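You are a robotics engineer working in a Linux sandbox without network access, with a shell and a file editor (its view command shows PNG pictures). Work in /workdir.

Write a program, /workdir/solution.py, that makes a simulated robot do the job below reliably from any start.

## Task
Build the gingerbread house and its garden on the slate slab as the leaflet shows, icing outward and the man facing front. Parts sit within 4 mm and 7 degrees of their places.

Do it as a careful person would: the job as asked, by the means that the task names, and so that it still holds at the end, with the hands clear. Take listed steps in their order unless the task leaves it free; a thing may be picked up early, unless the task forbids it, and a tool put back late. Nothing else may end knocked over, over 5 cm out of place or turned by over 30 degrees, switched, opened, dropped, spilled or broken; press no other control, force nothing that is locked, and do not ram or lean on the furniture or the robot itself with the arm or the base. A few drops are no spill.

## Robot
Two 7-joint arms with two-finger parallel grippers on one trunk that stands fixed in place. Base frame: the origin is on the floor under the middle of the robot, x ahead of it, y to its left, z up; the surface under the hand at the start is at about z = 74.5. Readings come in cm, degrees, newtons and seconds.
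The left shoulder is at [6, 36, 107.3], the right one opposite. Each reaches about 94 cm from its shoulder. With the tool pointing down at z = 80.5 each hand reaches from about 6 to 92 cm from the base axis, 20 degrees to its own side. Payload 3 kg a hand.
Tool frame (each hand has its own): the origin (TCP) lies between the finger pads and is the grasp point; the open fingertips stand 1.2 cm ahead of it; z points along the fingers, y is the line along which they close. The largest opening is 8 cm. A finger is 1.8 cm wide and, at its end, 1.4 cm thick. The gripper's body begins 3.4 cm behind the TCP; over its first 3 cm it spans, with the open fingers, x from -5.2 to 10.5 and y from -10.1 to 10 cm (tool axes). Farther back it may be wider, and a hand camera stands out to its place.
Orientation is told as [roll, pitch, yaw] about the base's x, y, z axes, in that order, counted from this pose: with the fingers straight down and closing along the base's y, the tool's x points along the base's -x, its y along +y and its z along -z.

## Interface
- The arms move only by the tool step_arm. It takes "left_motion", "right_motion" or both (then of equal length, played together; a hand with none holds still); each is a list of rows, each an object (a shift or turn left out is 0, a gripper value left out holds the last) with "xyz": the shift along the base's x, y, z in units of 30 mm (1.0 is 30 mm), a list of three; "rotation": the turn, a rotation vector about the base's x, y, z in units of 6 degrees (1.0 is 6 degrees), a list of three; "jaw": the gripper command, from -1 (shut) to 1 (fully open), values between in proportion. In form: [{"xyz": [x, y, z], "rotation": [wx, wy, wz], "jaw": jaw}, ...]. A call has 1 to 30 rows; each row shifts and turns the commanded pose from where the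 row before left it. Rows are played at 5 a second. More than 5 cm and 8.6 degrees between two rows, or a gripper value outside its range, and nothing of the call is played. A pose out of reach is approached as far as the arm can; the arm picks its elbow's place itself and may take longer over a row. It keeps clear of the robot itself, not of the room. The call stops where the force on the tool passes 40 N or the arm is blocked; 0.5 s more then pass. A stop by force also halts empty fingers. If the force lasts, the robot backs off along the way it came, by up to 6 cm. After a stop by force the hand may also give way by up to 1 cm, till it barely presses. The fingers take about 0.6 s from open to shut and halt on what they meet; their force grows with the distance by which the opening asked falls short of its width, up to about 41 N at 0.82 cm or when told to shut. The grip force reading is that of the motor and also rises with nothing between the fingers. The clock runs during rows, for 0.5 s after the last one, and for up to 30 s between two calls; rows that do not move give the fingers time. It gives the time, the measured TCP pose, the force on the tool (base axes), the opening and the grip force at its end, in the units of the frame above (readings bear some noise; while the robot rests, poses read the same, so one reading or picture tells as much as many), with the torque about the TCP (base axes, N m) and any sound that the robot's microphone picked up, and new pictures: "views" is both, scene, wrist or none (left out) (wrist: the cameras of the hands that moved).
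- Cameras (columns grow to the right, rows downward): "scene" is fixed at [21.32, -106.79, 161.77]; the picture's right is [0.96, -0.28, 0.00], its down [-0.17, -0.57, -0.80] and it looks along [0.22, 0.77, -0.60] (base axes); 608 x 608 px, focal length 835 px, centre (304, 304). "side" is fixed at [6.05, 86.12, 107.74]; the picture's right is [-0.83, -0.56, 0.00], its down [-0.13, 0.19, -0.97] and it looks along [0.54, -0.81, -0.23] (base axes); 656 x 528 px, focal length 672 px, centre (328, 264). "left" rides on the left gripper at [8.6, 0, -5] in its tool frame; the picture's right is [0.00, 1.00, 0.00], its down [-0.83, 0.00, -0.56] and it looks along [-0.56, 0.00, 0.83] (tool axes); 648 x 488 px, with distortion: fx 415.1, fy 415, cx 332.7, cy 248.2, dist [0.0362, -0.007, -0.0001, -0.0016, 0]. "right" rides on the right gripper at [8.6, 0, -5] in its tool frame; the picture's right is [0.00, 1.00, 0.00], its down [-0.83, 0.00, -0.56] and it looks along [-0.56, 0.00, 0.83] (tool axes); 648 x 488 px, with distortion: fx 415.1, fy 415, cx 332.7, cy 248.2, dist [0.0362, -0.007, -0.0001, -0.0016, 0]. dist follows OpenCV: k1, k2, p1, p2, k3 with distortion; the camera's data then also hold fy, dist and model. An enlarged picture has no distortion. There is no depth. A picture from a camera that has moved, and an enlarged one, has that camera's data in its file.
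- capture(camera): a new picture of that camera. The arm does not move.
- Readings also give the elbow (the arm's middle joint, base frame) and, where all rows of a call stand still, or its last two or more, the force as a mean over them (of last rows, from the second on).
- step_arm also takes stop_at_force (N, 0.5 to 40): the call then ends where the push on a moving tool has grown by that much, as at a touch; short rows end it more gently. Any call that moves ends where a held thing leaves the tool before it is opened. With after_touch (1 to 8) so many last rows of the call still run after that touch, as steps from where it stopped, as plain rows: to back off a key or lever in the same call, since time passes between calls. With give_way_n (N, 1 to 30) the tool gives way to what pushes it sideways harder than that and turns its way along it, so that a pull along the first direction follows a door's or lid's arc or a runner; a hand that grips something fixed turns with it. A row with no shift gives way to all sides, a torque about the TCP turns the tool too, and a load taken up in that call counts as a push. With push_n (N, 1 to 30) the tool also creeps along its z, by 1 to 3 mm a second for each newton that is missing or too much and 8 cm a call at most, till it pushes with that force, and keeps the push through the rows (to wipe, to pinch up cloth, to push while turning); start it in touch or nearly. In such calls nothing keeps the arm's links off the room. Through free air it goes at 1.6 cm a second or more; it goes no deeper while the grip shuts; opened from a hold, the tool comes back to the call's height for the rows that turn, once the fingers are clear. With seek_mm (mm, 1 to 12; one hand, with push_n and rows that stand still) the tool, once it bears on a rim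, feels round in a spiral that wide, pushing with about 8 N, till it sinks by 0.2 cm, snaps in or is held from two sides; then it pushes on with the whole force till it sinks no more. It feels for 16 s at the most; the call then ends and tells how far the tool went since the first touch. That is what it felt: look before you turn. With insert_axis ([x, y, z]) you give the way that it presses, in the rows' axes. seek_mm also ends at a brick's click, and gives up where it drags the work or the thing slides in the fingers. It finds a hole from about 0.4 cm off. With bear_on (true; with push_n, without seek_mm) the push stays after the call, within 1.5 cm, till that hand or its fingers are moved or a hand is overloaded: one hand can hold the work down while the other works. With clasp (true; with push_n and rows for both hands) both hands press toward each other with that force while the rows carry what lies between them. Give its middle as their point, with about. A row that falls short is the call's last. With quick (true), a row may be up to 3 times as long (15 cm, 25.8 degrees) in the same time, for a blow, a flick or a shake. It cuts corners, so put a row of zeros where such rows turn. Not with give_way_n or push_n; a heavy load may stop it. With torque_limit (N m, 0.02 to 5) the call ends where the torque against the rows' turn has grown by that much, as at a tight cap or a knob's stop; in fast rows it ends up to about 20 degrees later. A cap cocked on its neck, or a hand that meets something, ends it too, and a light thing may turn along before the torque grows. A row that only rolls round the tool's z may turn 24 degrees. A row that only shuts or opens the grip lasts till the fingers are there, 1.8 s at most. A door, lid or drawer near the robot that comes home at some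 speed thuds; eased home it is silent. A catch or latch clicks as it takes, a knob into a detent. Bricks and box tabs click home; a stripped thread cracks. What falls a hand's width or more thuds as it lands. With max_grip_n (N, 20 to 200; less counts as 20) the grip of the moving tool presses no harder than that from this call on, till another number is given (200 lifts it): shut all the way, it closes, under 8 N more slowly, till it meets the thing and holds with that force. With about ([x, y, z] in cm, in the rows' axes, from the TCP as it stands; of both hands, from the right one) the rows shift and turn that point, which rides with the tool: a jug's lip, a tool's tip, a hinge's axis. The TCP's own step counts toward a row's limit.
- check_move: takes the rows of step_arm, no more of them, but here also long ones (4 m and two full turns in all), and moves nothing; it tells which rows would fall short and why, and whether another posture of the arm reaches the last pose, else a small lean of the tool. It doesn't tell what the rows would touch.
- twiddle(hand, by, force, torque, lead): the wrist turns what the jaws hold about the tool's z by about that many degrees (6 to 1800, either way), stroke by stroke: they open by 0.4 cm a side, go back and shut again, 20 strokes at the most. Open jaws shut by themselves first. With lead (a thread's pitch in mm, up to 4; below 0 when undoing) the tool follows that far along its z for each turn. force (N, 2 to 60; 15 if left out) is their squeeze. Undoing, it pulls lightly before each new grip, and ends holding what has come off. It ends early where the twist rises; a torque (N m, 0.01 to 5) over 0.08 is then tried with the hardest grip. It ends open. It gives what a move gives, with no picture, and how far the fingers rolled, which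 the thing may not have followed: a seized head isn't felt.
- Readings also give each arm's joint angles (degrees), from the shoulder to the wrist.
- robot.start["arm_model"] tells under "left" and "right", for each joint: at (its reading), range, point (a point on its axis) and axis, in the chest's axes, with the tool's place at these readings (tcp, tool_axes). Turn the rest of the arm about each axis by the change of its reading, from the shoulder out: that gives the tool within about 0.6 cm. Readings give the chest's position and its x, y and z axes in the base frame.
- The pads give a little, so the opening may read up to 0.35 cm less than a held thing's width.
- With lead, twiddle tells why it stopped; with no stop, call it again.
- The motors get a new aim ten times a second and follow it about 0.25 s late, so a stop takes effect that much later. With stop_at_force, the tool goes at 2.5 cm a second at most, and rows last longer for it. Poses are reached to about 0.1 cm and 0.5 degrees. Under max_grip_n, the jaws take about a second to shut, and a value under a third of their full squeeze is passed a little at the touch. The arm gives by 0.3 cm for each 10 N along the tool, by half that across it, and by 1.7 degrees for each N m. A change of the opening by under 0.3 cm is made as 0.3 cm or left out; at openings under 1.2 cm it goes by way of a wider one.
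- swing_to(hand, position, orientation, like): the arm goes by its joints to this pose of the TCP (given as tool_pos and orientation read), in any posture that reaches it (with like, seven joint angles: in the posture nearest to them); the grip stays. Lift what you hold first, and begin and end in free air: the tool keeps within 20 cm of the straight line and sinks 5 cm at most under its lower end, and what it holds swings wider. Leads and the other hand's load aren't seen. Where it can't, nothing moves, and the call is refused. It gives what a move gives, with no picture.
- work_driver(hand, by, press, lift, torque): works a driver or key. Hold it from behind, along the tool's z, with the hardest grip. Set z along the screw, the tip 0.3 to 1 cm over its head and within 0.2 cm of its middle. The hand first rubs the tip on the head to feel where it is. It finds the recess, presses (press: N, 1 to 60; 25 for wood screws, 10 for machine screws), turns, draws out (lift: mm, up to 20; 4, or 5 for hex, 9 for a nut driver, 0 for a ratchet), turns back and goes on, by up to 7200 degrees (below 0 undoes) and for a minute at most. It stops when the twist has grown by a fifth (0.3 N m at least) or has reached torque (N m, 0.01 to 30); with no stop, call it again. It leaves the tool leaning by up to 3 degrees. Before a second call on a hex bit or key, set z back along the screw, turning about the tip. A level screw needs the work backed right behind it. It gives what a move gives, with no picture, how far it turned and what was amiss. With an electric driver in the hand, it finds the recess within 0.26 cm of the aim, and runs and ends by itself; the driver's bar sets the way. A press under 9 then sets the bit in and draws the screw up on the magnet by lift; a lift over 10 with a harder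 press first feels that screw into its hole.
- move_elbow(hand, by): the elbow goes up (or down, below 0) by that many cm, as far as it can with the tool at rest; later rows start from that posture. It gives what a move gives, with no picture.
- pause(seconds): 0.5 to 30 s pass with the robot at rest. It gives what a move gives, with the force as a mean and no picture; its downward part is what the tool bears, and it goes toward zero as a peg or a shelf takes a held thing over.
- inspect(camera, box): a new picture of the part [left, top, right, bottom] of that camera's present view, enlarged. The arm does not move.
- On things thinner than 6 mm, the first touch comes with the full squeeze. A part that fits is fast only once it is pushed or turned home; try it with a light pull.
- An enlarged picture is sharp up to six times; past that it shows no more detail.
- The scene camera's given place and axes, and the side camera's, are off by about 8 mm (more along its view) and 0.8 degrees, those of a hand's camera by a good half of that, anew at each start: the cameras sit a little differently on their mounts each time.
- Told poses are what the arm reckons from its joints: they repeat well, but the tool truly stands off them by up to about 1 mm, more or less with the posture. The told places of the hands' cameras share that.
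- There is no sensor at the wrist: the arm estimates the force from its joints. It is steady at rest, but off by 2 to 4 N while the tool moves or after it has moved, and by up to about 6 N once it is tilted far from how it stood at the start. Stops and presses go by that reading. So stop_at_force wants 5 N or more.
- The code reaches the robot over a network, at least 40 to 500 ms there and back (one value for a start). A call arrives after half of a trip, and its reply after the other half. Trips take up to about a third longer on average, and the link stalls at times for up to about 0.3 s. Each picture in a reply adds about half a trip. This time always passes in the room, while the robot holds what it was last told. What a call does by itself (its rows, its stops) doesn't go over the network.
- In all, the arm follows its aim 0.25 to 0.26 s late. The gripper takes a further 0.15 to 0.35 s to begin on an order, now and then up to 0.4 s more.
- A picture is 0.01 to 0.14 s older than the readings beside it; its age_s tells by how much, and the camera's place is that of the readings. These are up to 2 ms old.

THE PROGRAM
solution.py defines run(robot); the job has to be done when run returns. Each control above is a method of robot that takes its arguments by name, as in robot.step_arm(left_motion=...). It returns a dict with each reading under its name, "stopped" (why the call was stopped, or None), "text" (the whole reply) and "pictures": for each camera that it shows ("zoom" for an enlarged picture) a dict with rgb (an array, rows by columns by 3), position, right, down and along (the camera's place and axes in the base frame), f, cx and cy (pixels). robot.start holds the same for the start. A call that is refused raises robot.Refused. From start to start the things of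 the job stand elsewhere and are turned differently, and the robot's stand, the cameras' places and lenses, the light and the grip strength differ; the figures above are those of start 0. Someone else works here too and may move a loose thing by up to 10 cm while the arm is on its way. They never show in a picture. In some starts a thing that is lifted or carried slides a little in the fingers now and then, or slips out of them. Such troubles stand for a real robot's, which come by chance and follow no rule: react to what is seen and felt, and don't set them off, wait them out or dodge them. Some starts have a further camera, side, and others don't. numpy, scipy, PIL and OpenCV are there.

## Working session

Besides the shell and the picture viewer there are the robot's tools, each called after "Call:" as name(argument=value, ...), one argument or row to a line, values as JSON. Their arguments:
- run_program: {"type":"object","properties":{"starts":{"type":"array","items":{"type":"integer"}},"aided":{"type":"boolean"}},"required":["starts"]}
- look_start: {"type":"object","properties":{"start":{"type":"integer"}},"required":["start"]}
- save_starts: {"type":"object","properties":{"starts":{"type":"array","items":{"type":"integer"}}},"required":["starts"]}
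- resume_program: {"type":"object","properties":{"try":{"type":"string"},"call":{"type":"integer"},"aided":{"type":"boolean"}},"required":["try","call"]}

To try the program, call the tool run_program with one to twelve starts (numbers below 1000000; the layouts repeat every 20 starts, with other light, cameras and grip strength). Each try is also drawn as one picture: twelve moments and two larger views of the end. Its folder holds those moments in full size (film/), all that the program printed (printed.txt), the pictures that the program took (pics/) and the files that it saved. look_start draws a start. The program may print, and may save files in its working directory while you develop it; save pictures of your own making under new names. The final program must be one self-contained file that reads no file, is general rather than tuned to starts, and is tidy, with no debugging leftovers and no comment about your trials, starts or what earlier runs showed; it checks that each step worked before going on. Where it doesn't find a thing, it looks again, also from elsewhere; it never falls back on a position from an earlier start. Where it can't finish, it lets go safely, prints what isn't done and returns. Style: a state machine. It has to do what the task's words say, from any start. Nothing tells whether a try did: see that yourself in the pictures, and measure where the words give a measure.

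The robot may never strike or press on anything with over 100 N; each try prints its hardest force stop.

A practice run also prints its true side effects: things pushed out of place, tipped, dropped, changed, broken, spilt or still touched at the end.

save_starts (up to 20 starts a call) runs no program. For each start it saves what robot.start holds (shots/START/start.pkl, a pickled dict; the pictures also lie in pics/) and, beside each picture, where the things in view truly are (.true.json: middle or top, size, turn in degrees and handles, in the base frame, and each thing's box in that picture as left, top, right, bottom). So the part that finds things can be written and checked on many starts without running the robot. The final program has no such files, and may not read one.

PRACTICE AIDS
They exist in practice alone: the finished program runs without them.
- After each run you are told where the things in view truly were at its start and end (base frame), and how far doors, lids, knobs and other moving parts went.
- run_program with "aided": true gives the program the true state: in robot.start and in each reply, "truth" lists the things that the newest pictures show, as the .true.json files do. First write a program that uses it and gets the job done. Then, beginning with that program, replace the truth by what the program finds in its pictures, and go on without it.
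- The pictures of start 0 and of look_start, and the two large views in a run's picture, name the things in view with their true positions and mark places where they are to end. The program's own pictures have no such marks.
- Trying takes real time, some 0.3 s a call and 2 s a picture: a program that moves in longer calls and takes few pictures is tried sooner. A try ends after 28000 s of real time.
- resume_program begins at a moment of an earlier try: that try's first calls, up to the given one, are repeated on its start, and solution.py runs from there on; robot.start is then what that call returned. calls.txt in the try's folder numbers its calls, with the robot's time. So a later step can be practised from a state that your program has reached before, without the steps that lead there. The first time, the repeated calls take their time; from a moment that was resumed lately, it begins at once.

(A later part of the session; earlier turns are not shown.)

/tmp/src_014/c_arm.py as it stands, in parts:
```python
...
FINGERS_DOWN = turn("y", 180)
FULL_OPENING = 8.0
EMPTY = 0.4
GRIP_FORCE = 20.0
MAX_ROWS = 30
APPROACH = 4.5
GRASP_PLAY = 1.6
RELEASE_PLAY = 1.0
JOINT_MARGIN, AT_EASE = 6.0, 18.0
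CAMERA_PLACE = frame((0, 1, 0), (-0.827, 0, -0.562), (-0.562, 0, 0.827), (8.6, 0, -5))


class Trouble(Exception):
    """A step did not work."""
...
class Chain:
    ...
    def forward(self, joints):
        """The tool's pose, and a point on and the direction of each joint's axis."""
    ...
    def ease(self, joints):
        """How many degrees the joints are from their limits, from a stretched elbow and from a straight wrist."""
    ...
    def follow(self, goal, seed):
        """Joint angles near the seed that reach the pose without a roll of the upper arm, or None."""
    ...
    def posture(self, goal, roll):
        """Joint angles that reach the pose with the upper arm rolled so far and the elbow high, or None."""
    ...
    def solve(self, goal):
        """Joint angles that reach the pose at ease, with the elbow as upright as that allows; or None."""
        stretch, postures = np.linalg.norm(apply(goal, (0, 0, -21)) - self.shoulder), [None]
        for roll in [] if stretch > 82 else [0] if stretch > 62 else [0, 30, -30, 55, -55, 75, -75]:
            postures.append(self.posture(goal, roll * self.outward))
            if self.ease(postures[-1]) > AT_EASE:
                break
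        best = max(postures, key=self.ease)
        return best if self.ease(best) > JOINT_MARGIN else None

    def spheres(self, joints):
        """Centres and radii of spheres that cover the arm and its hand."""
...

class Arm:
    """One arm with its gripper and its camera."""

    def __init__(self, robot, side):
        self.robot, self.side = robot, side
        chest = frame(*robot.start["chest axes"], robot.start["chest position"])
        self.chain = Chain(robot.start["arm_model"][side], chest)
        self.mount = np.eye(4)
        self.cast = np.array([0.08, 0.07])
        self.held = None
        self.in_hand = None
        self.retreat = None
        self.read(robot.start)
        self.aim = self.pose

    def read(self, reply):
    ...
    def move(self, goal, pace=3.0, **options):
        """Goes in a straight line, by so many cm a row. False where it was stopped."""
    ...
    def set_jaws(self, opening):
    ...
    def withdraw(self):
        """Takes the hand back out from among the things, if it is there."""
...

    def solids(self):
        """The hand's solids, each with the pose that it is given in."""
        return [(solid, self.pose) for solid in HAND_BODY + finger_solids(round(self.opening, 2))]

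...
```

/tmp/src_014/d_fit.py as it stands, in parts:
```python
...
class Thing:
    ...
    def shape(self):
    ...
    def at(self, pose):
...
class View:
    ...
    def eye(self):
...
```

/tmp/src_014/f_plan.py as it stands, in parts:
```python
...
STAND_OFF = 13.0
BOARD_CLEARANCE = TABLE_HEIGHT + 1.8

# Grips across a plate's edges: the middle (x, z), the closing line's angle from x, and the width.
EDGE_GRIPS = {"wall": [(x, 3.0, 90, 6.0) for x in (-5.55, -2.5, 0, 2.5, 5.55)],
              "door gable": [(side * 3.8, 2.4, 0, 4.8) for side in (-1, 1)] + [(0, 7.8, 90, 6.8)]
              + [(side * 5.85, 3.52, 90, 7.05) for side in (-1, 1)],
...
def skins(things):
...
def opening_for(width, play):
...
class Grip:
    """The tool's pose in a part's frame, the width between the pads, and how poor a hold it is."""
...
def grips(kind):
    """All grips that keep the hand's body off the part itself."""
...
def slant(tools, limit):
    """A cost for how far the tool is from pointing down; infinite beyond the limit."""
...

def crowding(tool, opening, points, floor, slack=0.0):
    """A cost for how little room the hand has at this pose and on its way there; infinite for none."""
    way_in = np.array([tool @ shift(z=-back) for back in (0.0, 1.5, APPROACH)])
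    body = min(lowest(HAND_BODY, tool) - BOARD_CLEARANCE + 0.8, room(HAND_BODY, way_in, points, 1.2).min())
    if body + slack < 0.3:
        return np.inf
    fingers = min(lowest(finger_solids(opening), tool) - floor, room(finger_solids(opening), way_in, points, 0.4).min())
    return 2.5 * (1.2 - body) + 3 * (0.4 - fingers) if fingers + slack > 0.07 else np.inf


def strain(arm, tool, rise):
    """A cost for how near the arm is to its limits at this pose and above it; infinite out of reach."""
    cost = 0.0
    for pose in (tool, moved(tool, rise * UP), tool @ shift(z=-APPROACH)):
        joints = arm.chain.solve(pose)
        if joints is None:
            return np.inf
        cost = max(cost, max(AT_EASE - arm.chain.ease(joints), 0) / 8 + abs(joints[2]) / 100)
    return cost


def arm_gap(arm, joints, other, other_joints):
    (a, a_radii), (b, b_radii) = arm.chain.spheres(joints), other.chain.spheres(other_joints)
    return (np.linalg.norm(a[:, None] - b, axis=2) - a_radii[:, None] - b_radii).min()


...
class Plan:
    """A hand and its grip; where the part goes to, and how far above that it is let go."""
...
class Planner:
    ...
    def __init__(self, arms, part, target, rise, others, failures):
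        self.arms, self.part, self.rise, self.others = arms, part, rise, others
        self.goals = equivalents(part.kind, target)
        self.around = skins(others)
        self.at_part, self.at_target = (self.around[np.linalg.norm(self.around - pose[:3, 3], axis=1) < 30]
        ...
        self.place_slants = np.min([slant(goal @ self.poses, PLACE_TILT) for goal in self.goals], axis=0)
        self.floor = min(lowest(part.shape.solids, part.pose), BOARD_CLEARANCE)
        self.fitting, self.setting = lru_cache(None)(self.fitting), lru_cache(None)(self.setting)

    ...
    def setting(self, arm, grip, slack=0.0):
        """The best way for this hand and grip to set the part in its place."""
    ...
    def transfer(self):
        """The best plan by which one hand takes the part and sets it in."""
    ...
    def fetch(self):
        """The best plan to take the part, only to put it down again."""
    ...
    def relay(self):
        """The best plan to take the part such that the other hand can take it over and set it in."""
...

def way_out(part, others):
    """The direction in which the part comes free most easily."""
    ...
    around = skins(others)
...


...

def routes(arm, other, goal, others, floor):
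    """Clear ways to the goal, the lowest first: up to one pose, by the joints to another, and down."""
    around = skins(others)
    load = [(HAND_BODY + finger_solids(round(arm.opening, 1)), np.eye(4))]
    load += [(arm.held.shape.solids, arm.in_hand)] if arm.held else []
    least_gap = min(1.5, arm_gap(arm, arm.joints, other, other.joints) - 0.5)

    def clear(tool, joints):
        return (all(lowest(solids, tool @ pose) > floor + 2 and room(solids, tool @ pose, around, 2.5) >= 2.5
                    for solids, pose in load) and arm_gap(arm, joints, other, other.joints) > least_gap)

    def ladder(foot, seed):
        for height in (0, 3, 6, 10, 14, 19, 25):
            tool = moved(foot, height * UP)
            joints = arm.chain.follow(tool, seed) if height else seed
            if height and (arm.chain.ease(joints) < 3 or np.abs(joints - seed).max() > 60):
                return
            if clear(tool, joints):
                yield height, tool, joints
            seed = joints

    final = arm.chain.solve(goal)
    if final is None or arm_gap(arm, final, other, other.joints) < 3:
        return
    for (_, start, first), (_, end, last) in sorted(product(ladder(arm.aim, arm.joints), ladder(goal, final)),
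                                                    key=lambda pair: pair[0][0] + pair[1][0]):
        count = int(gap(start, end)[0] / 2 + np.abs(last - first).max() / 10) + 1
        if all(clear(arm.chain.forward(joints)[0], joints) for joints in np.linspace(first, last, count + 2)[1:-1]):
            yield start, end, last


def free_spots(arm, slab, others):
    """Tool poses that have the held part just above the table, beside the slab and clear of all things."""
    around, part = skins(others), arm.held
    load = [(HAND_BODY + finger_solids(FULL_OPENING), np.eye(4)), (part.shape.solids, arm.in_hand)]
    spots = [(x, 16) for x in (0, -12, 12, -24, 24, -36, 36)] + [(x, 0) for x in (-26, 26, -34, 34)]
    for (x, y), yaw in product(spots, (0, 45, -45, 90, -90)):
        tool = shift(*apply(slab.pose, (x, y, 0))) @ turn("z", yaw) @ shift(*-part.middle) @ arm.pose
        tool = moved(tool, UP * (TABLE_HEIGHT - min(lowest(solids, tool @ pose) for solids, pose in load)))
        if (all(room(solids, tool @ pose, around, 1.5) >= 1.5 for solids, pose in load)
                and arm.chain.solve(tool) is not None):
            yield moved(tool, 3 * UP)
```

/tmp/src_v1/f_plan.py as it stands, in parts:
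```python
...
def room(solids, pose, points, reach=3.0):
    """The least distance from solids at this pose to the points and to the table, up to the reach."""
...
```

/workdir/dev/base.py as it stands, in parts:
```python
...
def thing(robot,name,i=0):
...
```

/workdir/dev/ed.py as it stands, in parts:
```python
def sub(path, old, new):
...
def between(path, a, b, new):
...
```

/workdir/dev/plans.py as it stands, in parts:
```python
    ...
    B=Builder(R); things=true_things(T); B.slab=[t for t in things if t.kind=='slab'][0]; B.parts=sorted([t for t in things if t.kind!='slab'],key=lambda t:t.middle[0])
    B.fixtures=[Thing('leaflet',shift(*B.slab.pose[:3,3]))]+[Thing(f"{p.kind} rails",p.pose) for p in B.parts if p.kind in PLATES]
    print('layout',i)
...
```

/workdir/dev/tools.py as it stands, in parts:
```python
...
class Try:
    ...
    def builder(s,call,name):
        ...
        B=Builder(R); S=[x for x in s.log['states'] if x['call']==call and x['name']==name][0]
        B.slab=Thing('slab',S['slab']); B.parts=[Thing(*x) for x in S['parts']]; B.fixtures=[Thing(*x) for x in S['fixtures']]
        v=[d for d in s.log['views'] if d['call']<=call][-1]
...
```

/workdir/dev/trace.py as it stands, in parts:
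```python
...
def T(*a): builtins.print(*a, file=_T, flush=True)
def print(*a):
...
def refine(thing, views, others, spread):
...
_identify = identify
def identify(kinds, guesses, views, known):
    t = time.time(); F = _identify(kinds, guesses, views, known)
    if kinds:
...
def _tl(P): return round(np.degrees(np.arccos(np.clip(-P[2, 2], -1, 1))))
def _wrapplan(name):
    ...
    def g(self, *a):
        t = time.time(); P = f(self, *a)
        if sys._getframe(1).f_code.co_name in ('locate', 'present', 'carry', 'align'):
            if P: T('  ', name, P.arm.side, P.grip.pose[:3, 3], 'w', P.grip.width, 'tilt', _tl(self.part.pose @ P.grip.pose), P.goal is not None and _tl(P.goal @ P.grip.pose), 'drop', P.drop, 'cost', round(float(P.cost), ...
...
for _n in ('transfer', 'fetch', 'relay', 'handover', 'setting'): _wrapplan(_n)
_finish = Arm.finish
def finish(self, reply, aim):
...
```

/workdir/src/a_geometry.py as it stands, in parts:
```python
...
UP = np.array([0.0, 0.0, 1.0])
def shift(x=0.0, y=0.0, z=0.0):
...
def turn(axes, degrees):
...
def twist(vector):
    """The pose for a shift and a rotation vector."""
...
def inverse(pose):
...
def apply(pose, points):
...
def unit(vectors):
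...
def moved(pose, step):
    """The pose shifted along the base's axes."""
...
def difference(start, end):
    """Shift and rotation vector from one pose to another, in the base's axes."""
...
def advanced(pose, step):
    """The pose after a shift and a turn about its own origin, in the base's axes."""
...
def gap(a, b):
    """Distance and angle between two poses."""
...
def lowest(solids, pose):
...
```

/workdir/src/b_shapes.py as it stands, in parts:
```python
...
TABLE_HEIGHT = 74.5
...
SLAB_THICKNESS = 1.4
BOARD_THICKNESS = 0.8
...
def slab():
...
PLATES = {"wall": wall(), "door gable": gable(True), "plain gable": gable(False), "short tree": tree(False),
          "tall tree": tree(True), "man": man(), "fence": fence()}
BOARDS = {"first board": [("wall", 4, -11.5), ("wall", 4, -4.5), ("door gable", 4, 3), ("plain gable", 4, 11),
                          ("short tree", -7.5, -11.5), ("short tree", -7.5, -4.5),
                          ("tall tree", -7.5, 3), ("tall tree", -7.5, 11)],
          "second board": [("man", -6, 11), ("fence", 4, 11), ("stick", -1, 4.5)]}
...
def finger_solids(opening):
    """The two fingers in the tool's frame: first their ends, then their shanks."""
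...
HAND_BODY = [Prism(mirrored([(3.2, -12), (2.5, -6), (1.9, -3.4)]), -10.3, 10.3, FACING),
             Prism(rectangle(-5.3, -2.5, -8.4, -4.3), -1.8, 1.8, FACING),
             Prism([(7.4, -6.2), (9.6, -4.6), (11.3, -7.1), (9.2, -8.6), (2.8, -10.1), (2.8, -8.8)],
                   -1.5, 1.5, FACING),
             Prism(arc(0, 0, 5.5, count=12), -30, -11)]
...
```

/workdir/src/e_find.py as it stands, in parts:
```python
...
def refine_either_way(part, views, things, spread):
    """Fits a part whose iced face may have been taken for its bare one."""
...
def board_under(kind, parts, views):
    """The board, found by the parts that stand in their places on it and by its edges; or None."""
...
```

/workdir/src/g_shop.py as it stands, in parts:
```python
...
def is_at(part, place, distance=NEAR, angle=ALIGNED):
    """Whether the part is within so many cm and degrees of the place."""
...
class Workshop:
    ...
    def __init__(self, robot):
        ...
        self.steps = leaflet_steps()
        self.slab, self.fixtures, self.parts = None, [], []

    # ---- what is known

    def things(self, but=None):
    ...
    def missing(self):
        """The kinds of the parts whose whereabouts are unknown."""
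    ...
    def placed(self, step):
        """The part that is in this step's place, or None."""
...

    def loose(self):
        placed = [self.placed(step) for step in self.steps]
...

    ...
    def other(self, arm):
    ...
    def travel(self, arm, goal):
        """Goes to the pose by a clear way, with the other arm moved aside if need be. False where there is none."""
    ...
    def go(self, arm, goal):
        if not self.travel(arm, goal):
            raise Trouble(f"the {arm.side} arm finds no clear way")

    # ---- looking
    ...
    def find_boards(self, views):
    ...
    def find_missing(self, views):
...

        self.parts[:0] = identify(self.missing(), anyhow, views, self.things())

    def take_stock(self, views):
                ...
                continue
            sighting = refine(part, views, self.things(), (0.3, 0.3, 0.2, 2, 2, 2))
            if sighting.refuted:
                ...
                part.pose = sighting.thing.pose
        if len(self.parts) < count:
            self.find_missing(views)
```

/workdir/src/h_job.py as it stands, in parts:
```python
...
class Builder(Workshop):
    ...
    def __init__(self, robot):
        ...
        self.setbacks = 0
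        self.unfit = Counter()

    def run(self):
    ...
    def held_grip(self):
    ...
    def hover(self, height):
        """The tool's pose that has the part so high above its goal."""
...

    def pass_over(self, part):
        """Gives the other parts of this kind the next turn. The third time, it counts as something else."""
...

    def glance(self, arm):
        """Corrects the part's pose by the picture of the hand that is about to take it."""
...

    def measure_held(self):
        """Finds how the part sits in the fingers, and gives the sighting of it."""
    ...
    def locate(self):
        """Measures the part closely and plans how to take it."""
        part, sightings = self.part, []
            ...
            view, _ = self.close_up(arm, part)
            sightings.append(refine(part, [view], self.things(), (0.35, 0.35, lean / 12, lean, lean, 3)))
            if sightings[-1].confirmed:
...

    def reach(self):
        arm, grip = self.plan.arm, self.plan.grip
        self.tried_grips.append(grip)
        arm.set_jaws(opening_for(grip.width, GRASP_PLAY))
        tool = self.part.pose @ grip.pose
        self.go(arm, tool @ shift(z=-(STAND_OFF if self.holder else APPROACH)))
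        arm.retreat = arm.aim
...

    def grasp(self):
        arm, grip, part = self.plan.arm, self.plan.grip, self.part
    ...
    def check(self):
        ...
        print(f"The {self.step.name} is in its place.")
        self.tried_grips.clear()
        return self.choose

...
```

View /tmp/s.png

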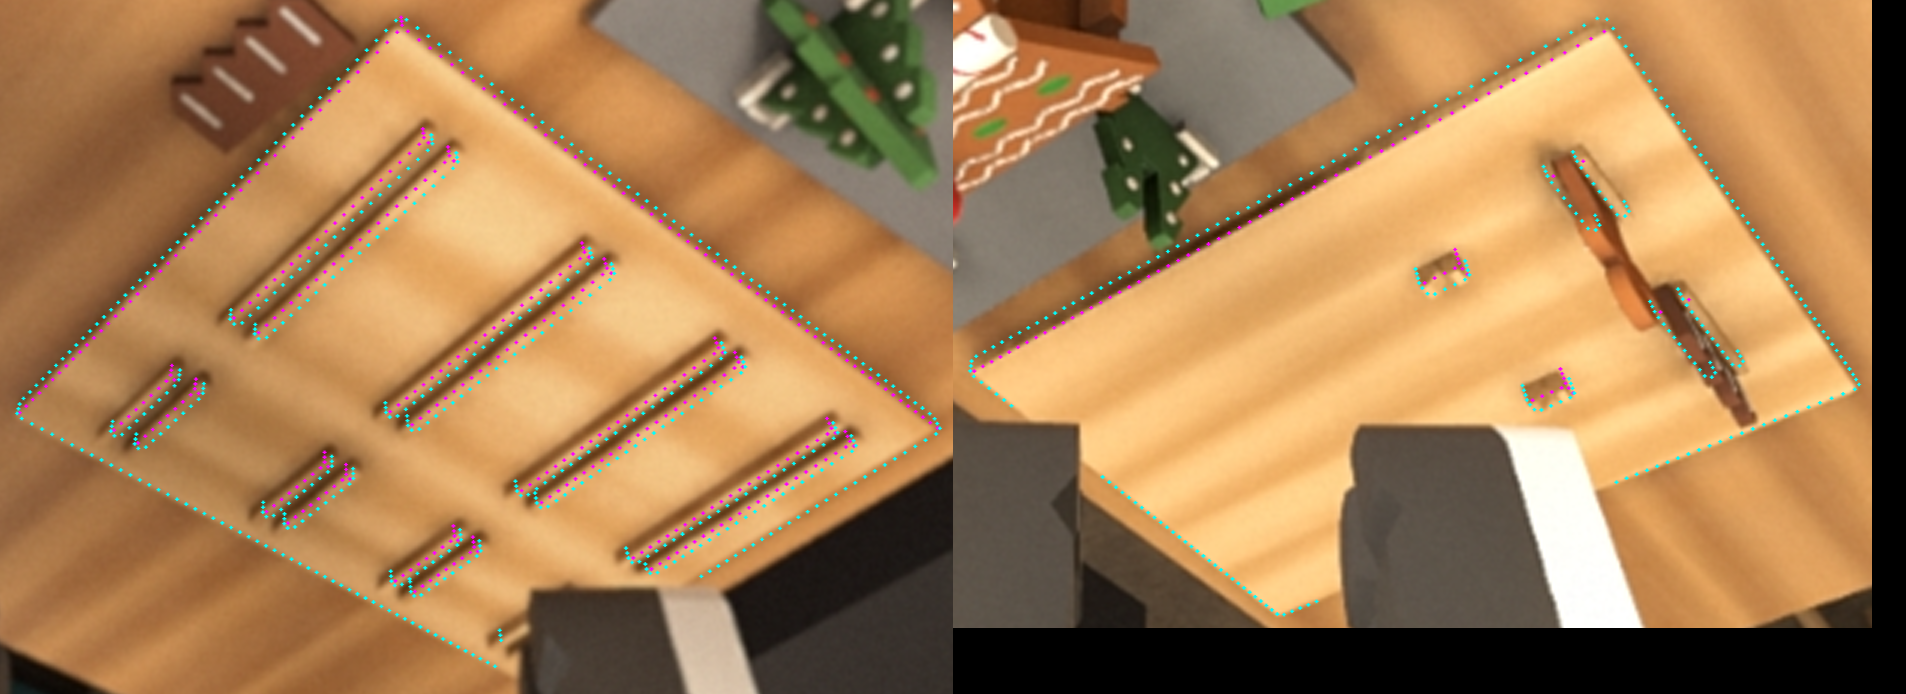

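```bash
cd /workdir && export PYTHONPATH=dev:$PYTHONPATH && cat > /tmp/e1.py <<'E'
from ed import *
# ---- arm
f='src/c_arm.py'
sub(f,'JOINT_MARGIN, AT_EASE = 6.0, 18.0\n','JOINT_MARGIN, AT_EASE = 6.0, 18.0\nCOLUMN_RADIUS = 14.5\n')
sub(f,'return best if self.ease(best) > JOINT_MARGIN else None','return best if self.ease(best) > JOINT_MARGIN and self.clears_column(best) else None')
sub(f,'''

class Arm:''','''
    def clears_column(self, joints):
        """Whether the arm keeps its distance from the column on which the other arm stands."""
        centres, radii = self.spheres(joints)
        offsets = centres - self.shoulder * (1, -1, 1)
        offsets[:, 2] = np.maximum(offsets[:, 2], 0)
        return (np.linalg.norm(offsets, axis=1) - radii).min() > COLUMN_RADIUS


class Arm:''')
sub(f,'''        self.retreat = None
        self.read(robot.start)''','''        self.retreat = None
        self.dead_ends = []
        self.read(robot.start)''')
sub(f,'''    def solids(self):
        """The hand's''','''    def drag(self, change):
        """Feels down for what lies under the fingers, and draws it along by this change of its pose."""
        self.move(self.aim @ shift(z=1.2), 0.12, stop_at_force=6)
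        self.move(change @ self.aim, 0.3, push_n=DRAG_FORCE, stop_at_force=20)
        self.retreat = self.aim @ shift(z=-APPROACH)
        self.withdraw()

    def solids(self):
        """The hand's''')
sub(f,'GRIP_FORCE = 20.0\n','GRIP_FORCE, DRAG_FORCE = 20.0, 5.0\n')

# ---- planner
f='src/f_plan.py'
between(f,'def crowding(','def arm_gap(','''def crowding(tool, opening, points, floor, slack=0.0):
    """A cost for how little room the hand has at this pose and on its way there; infinite for none."""
    way_in = np.array([tool @ shift(z=-back) for back in (0.0, 1.5, APPROACH)])
    body, fingers = lowest(HAND_BODY, tool) - BOARD_CLEARANCE + 0.8, lowest(finger_solids(opening), tool) - floor
    if fingers + slack > 0.07 and body + slack > 0.3:
        body = min(body, room(HAND_BODY, way_in, points, 1.2).min())
    if fingers + slack > 0.07 and body + slack > 0.3:
        fingers = min(fingers, room(finger_solids(opening), way_in, points, 0.4).min())
    return 2.5 * (1.2 - body) + 3 * (0.4 - fingers) if fingers + slack > 0.07 and body + slack > 0.3 else np.inf


def strain(arm, tool, rise):
    """A cost for how near the arm is to its limits at this pose and above it; infinite where it cannot get there."""
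    cost = 0.0
    for pose in (tool, moved(tool, rise * UP), tool @ shift(z=-APPROACH)):
        joints = arm.chain.solve(pose)
        failures = sum(np.less(gap(pose, dead_end), (3, 20)).all() for dead_end in arm.dead_ends)
        if joints is None or failures > 1:
            return np.inf
        cost = max(cost, max(AT_EASE - arm.chain.ease(joints), 0) / 8 + abs(joints[2]) / 100 + 2 * failures)
    return cost


''')
sub(f,'self.floor = min(lowest(part.shape.solids, part.pose), BOARD_CLEARANCE)','self.floor = floor_under(part)')
sub(f,'''def crowding(''','''def floor_under(part):
    return min(lowest(part.shape.solids, part.pose), TABLE_HEIGHT + BOARD_THICKNESS + 0.3)


def crowding(''')
sub(f,'''def way_out(part, others):''','''def grounded(part, around):
    """The part as it comes to lie on the table, a board or the slab; None where the ground is not flat."""
    pose, solids = part.pose, part.shape.solids
    if part.kind in PLATES:
        normal = pose[:3, 1] * np.sign(pose[2, 1])
        tilt = unit(np.cross(normal, UP)) * np.degrees(np.arccos(min(normal[2], 1)))
        pose = shift(*part.middle) @ twist(np.r_[0, 0, 0, tilt]) @ shift(*-part.middle) @ pose
    for ground in TABLE_HEIGHT + np.array([0, BOARD_THICKNESS, SLAB_THICKNESS]):
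        laid = moved(pose, (ground - lowest(solids, pose)) * UP)
        if room(solids, moved(laid, 0.3 * UP), around, 0.3) > 0.2:
            return part.at(laid)
    return None


def is_in_the_open(part, arms, around):
    """Whether a hand can take the part with room to spare."""
    options, floor = grips(part.kind), floor_under(part)
    tools = part.pose @ np.array([grip.pose for grip in options])
    for index in np.flatnonzero(slant(tools, 35) < np.inf):
        grip, tool = options[index], tools[index]
        if (crowding(tool, opening_for(grip.width, GRASP_PLAY), around, floor) < 1.2 and grip.fits
                and any(strain(arm, tool, 3) < 2 for arm in arms)):
            return True
    return False


def presses(part, arms, around):
    """Plans to set the shut fingers on top of the part, the best first."""
    spots = part.shape.spots[part.shape.colour]
    points = apply(part.pose, spots[spots[:, 1] @ part.pose[2, :3] > 0.6, 0])
    points = points[np.argsort(np.linalg.norm(points - part.middle, axis=1))]
    plans = []
    for point, yaw, tilt in product(points[::1 + len(points) // 7], range(0, 360, 20), (0, 25, -25, 45, -45, 58, -58)):
        tool = shift(*point) @ turn("yz", (tilt, yaw)) @ FINGERS_DOWN @ shift(z=-1.2)
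        tool = moved(tool, (point[2] - lowest(finger_solids(0), tool)) * UP)
        cost = crowding(tool, 0, around, TABLE_HEIGHT) + slant(tool, 90) + np.linalg.norm(point - part.middle) / 2
        if cost < np.inf:
            grip = Grip(part.kind, inverse(part.pose) @ tool, 0)
            plans += filter(None, [Plan(cost + strain(arm, tool, 0), arm, grip) for arm in arms])
    return sorted(plans, key=lambda plan: plan.cost)


def dragging(part, arms, slab, others):
    """A plan to draw a lying part, under the shut fingers, by the shortest way to where it can be taken."""
    around, solids = skins(others), part.shape.solids
    around = around[np.linalg.norm(around - part.middle, axis=1) < 35]
    plans = [] if part.kind in PLATES and abs(part.pose[2, 1]) < 0.2 else presses(part, arms, around)
    least_room = min(room(solids, moved(part.pose, 0.2 * UP), around, 0.2), 0.15) - 0.1
    foremost = min(apply(inverse(slab.pose), part.middle)[1], -8)
    moves = product((3, 5, 8, 12), range(0, 360, 30), (0, 30, -30, 60, -60, 90, -90)) if plans else []
    for distance, way, yaw in sorted(moves, key=lambda move: move[0] + abs(move[2]) / 15):
        step = np.r_[distance * turn("z", way)[:3, 0], yaw * UP]
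        poses = np.array([advanced(shift(*part.middle), share * step) @ shift(*-part.middle) @ part.pose
                          for share in np.linspace(0, 1, 2 + int(distance + abs(yaw) / 15))[1:]])
        if (apply(inverse(slab.pose), part.middle + step[:3])[1] < foremost
                or room(solids, shift(z=0.2) @ poses, around, 0.2).min() < least_room):
            continue
        end = grounded(part.at(poses[-1]), around)
        for plan in plans[:60] if end and is_in_the_open(end, arms, around) else []:
            tools = poses @ plan.grip.pose
            if (all(crowding(tool, 0, around, TABLE_HEIGHT) < 2.5 for tool in tools[::-1])
                    and is_steady(plan.arm, part.pose @ plan.grip.pose, tools[-1])):
                return replace(plan, goal=poses[-1])
    return Plan()


def is_steady(arm, start, end):
    """Whether the arm gets from one pose to the other in a straight line without a change of its posture."""
    first = arm.chain.solve(start)
    last = arm.chain.follow(end, first)
    return arm.chain.ease(last) > JOINT_MARGIN and np.abs(last - first).max() < 110 and arm.chain.clears_column(last)


def way_out(part, others):''')
between(f,'def routes(','def free_spots(','''def routes(arm, other, goal, others, floor):
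    """Clear ways to the goal, the lowest first: up to one pose, by the joints to another, and down."""
    around = skins(others)
    load = [(HAND_BODY + finger_solids(round(arm.opening, 1)), np.eye(4))]
    load += [(arm.held.shape.solids, arm.in_hand)] if arm.held else []
    least_gap = min(1.5, arm_gap(arm, arm.joints, other, other.joints) - 0.5)

    def spare(tool):
        return min(room(solids, tool @ pose, around, 2.5) for solids, pose in load)

    def clear(tool, joints):
        return (all(lowest(solids, tool @ pose) > floor + 2 for solids, pose in load) and spare(tool) >= 2.5
                and arm_gap(arm, joints, other, other.joints) > least_gap)

    def climb(foot, seed, way):
        least_room = min(spare(foot), 0.8) - 0.1
        for height in (0, 3, 6, 10, 14, 19, 25) if way is STRAIGHT_UP else (1.5, 3, 4.5, 6, 8, 10, 12, 14, 17, 20):
            tool = advanced(foot, height * way)
            joints = arm.chain.follow(tool, seed) if height else seed
            if height and (arm.chain.ease(joints) < 3 or np.abs(joints - seed).max() > 45
                           or way is not STRAIGHT_UP and spare(tool) < least_room):
                return
            if clear(tool, joints):
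                yield height, tool, joints
            seed = joints

    def ladder(foot, seed):
        rungs = []
        for way in [STRAIGHT_UP, *SLANTWISE]:
            top = max((tool[2, 3] for _, tool, _ in rungs), default=0)
            if top > TABLE_HEIGHT + 19:
                break
            rungs += [rung for rung in climb(foot, seed, way) if rung[1][2, 3] > top]
        return rungs

    final = arm.chain.solve(goal)
    if final is None or arm_gap(arm, final, other, other.joints) < 3:
        return
    for (_, start, first), (_, end, last) in sorted(product(ladder(arm.aim, arm.joints), ladder(goal, final)),
                                                    key=lambda pair: pair[0][0] + pair[1][0]):
        count = int(gap(start, end)[0] / 2 + np.abs(last - first).max() / 10) + 1
        if all(clear(arm.chain.forward(joints)[0], joints) for joints in np.linspace(first, last, count + 2)[1:-1]):
            yield start, end, last


''')
sub(f,'BOARD_CLEARANCE = TABLE_HEIGHT + 1.8\n','''BOARD_CLEARANCE = TABLE_HEIGHT + 1.8
# Ways out from among the things: the shift and the turn for each cm of height.
STRAIGHT_UP = np.r_[UP, 0, 0, 0]
SLANTWISE = STRAIGHT_UP + np.random.default_rng(0).normal(size=(40, 6)) * (0.3, 0.3, 0, 1.5, 1.5, 0)
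''')
s=open(f).read(); s=s[:s.index('def free_spots(')]+'''def free_spots(arm, slab, others):
    """Tool poses that have the held part just above the table or a board, the most open places first."""
    around, part = skins(others), arm.held
    load = [(HAND_BODY + finger_solids(FULL_OPENING), np.eye(4)), (part.shape.solids, arm.in_hand)]
    spots = []
    for x, y in product(range(-40, 41, 4), range(-8, 21, 3)):
        point = apply(slab.pose, (x, y, 0))
        distances = np.linalg.norm(around[:, :2] - point[:2], axis=1)
        ground = around[distances < 1, 2].max(initial=TABLE_HEIGHT)
        if ground < TABLE_HEIGHT + BOARD_THICKNESS + 0.2:
            edge, tall = (distances[around[:, 2] > ground + height].min(initial=15) for height in (0.3, 4))
            spots.append((min(edge, 8) + 0.4 * tall - abs(point[1]) / 10, np.r_[point[:2], ground]))
    for (_, spot), yaw in product(sorted(spots, key=lambda spot: -spot[0]), (0, 45, -45, 90, -90)):
        tool = shift(*spot) @ turn("z", yaw) @ shift(*-part.middle) @ arm.pose
        tool = moved(tool, UP * (spot[2] + 1.6 - min(lowest(solids, tool @ pose) for solids, pose in load)))
        if all(room(solids, tool @ pose, around, 1.5) >= 1.5 for solids, pose in load) and strain(arm, tool, 2) < 2:
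            yield moved(tool, 1.5 * UP)
'''
open(f,'w').write(s)

# ---- workshop
f='src/g_shop.py'
sub(f,'''        if not self.travel(arm, goal):
            raise''','''        if not self.travel(arm, goal):
            arm.dead_ends.append(goal)
            raise''')
sub(f,'''        self.slab, self.fixtures, self.parts = None, [], []
''','''        self.slab, self.fixtures, self.parts = None, [], []
        self.dismissed = []
''')
sub(f,'''        self.parts[:0] = identify(self.missing(), anyhow, views, self.things())
''','''        def admissible(thing):
            return sum(thing.kind == other.kind and is_at(thing, other.pose, 1.0, 15) for other in self.dismissed) < 3

        self.parts[:0] = identify(self.missing(), anyhow, views, self.things(), admissible)
''')
sub(f,'''            sighting = refine(part, views, self.things(), (0.3, 0.3, 0.2, 2, 2, 2))''','''            sighting = refine_either_way(part, views, self.things(), (0.3, 0.3, 0.2, 2, 2, 2))''')
sub(f,'''        if len(self.parts) < count:
            self.find_missing(views)
''','''        if len(self.parts) < count:
            self.find_missing(views)
            self.find_boards(views)
''')
sub(f,'''    def loose(self):''','''    def dismiss(self, part):
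        """Forgets a part that proved of no use, so that it is looked for anew."""
        self.parts.remove(part)
        self.dismissed.append(part)

    def loose(self):''')

# ---- job
f='src/h_job.py'
between(f,'    def pass_over(','    def glance(','')
sub(f,'        self.unfit = Counter()\n','')
between(f,'            sightings.append(refine(part, [view]','    def reach(self):','''            sightings.append(refine_either_way(part, [view], self.things(), (0.35, 0.35, lean / 12, lean, lean, 3)))
            if sightings[-1].confirmed:
                part.pose = sightings[-1].thing.pose
                break
        if all(sighting.refuted for sighting in sightings):
            self.dismiss(part)
            raise Trouble(f"the {part.kind} is not seen where it was")
        return self.choose if self.placed(self.step) else self.decide

    def decide(self):
        """Plans how to take the part; where there is no way, or it has failed again and again, how to drag it."""
        planner = self.planner()
        self.plan = not self.in_the_way and (planner.transfer() or planner.relay()) or planner.fetch()
        if not self.plan or self.setbacks > 3:
            drag = dragging(self.part, self.arms, self.slab, self.things(but=self.part))
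            if drag:
                self.plan = drag
                return self.drag
        if not self.plan:
            self.dismiss(self.part)
            raise Trouble(f"no grip fits the {self.part.kind}")
        return self.reach

    def drag(self):
        arm, part = self.plan.arm, self.part
        change = self.plan.goal @ inverse(part.pose)
        self.approach(0)
        if not arm.move(part.pose @ self.plan.grip.pose @ shift(z=-0.6), 0.5, stop_at_force=9):
            raise Trouble(f"the fingers met something at the {part.kind}")
        arm.drag(change)
        self.parts.remove(part)
        self.setbacks = 0
        return self.search

''')
between(f,'    def reach(self):','    def grasp(self):','''    def reach(self):
        self.tried_grips.append(self.plan.grip)
        self.approach(opening_for(self.plan.grip.width, GRASP_PLAY))
        return self.grasp

''')
sub(f,'''    def measure_held(self):''','''    def approach(self, opening):
        """Brings the plan's hand to just short of the part, and looks at it from there."""
        arm, tool = self.plan.arm, self.part.pose @ self.plan.grip.pose
        arm.set_jaws(opening)
        self.go(arm, tool @ shift(z=-(STAND_OFF if self.holder else APPROACH)))
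        arm.retreat = arm.aim
        if not arm.move(tool @ shift(z=-APPROACH), stop_at_force=9):
            raise Trouble(f"the {arm.side} hand was stopped short of the {self.part.kind}")
        self.glance(arm)

    def measure_held(self):''')
sub(f,'"""Measures the part closely and plans how to take it."""','"""Measures the part closely."""')
sub(f,'''        self.tried_grips.clear()
''','''        for lessons in [self.tried_grips, self.dismissed] + [arm.dead_ends for arm in self.arms]:
            lessons.clear()
''')

# ---- dev
f='dev/trace.py'
sub(f,'def identify(kinds, guesses, views, known):\n    t = time.time(); F = _identify(kinds, guesses, views, known)','def identify(kinds, guesses, views, known, *a):\n    t = time.time(); F = _identify(kinds, guesses, views, known, *a)')
sub(f,"('locate', 'present',","('decide', 'present',")
sub(f,"_finish = Arm.finish",'''_dragging = dragging
def dragging(part, *a):
    t = time.time(); P = _dragging(part, *a)
    T('   dragging', P and (P.arm.side, 'tilt', _tl(part.pose @ P.grip.pose), part.at(P.goal).middle - part.middle, difference(part.pose, P.goal)[5]), f'{time.time()-t:.0f}s')
    return P
_finish = Arm.finish''')
f='dev/tools.py'
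sub(f,"B.fixtures=[Thing(*x) for x in S['fixtures']]","""B.fixtures=[Thing(*x) for x in S['fixtures'] if 'rails' not in x[0]]
        if len(B.fixtures)==1:
            k=[i for i,f in enumerate(s.log['fits']) if len(f.get('kinds',[]))==13][0]; f=s.log['fits'][k]
            B.fixtures+=[board_under(b,[Thing(*x) for x in f['found']],[]) for b in BOARDS]""")
for f in ('dev/plans.py','dev/fallen.py'):
    sub(f,'''+[Thing(f"{p.kind} rails",p.pose) for p in B.parts if p.kind in PLATES]''','; B.find_boards([])')
E
python3 /tmp/e1.py && cat > /tmp/t2.py <<'E'
from tools import *
for name,call in (('014_start14',813),('014_start16',583),('014_start27',494)):
    R=Try(name); B=R.builder(call,'carry'); arm=B.holder; other=B.other(arm)
    B.plan=B.planner().setting(arm,B.held_grip(),B.SLACK); goal=B.hover(B.step.engagement+B.HOVER)
    t=time.time(); r=next(routes(arm,other,goal,B.things(but=arm.held),BOARD_CLEARANCE),None)
    print(name, r and (difference(arm.aim,r[0]),difference(goal,r[1]),r[2],arm.chain.solve(goal)),time.time()-t)
    t=time.time(); print([apply(inverse(B.slab.pose),x[:3,3]).round() for x in islice(free_spots(arm,B.slab,B.things(but=arm.held)),0,20,5)],time.time()-t)
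R=Try('014_start23'); B=R.builder(407,'recover'); t=time.time()
P=dragging(B.part,B.arms,B.slab,B.things(but=B.part)); print(P and (P.arm.side,P.cost,(B.part.pose@P.grip.pose)[:3,2],B.part.at(P.goal).middle-B.part.middle,difference(B.part.pose,P.goal)[5]),time.time()-t)
E
python3 /tmp/t2.py
```

```text
014_start14 (array([0., 0., 3., 0., 0., 0.]), array([  2.71,   0.28,  10.  , -13.83,  -6.87,   0.  ]), array([  -4.54,  -20.31,   55.  ,  163.42,  -20.18,   25.05, -117.21]), array([-22.71,  14.85,  55.  , 158.33, -92.53,  18.9 , -62.5 ])) 0.6053555011749268
[array([28., -2.,  5.]), array([28., -5.,  5.]), array([32., -2.,  5.]), array([24., -2.,  5.])] 1.6253905296325684
014_start16 (array([0., 0., 3., 0., 0., 0.]), array([ 0.3 , -0.32,  8.  ,  1.26, -6.43,  0.  ]), array([  48.61,  -17.74,  -30.  ,  169.65, -124.59,   18.81,  -46.62]), array([  57.34,    6.58,  -30.  ,  159.02, -146.16,   14.94,  -11.39])) 0.37481117248535156
[array([24., -8.,  5.]), array([28., -8.,  5.]), array([24., -5.,  5.]), array([32., -8.,  5.])] 0.5998184680938721
014_start27 (array([0., 0., 3., 0., 0., 0.]), array([  2.71,   0.28,  10.  , -13.83,  -6.87,  -0.  ]), array([  15.95,  -16.21,   30.  ,  164.26,  -37.21,   28.75, -104.35]), array([  1.06,   8.48,  30.  , 159.86, -92.04,  11.61, -59.57])) 0.626915693283081
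[array([28., -2.,  5.]), array([24., -5.,  5.]), array([24., -2.,  5.]), array([36., -2.,  5.])] 1.8383667469024658
('left', np.float64(1.390172073246849), array([-0., -0., -1.]), array([3., 0., 0.]), np.float64(-59.999999999999986)) 14.692772150039673
```

```bash
cd /workdir && ls && wc -l src/* && cat build.sh
```

```text
__pycache__
build.sh
dev
pics
runs
shots
solution.py
src
start0
   219 src/a_geometry.py
   253 src/b_shapes.py
   223 src/c_arm.py
   232 src/d_fit.py
   280 src/e_find.py
   451 src/f_plan.py
   230 src/g_shop.py
   351 src/h_job.py
  2239 total
#!/bin/sh
# build.sh [dev file ...]: concatenates the sources (and dev extras) into solution.py
cd /workdir; cat src/*.py "$@" > solution.py; python3 -m py_compile solution.py && wc -l solution.py
```

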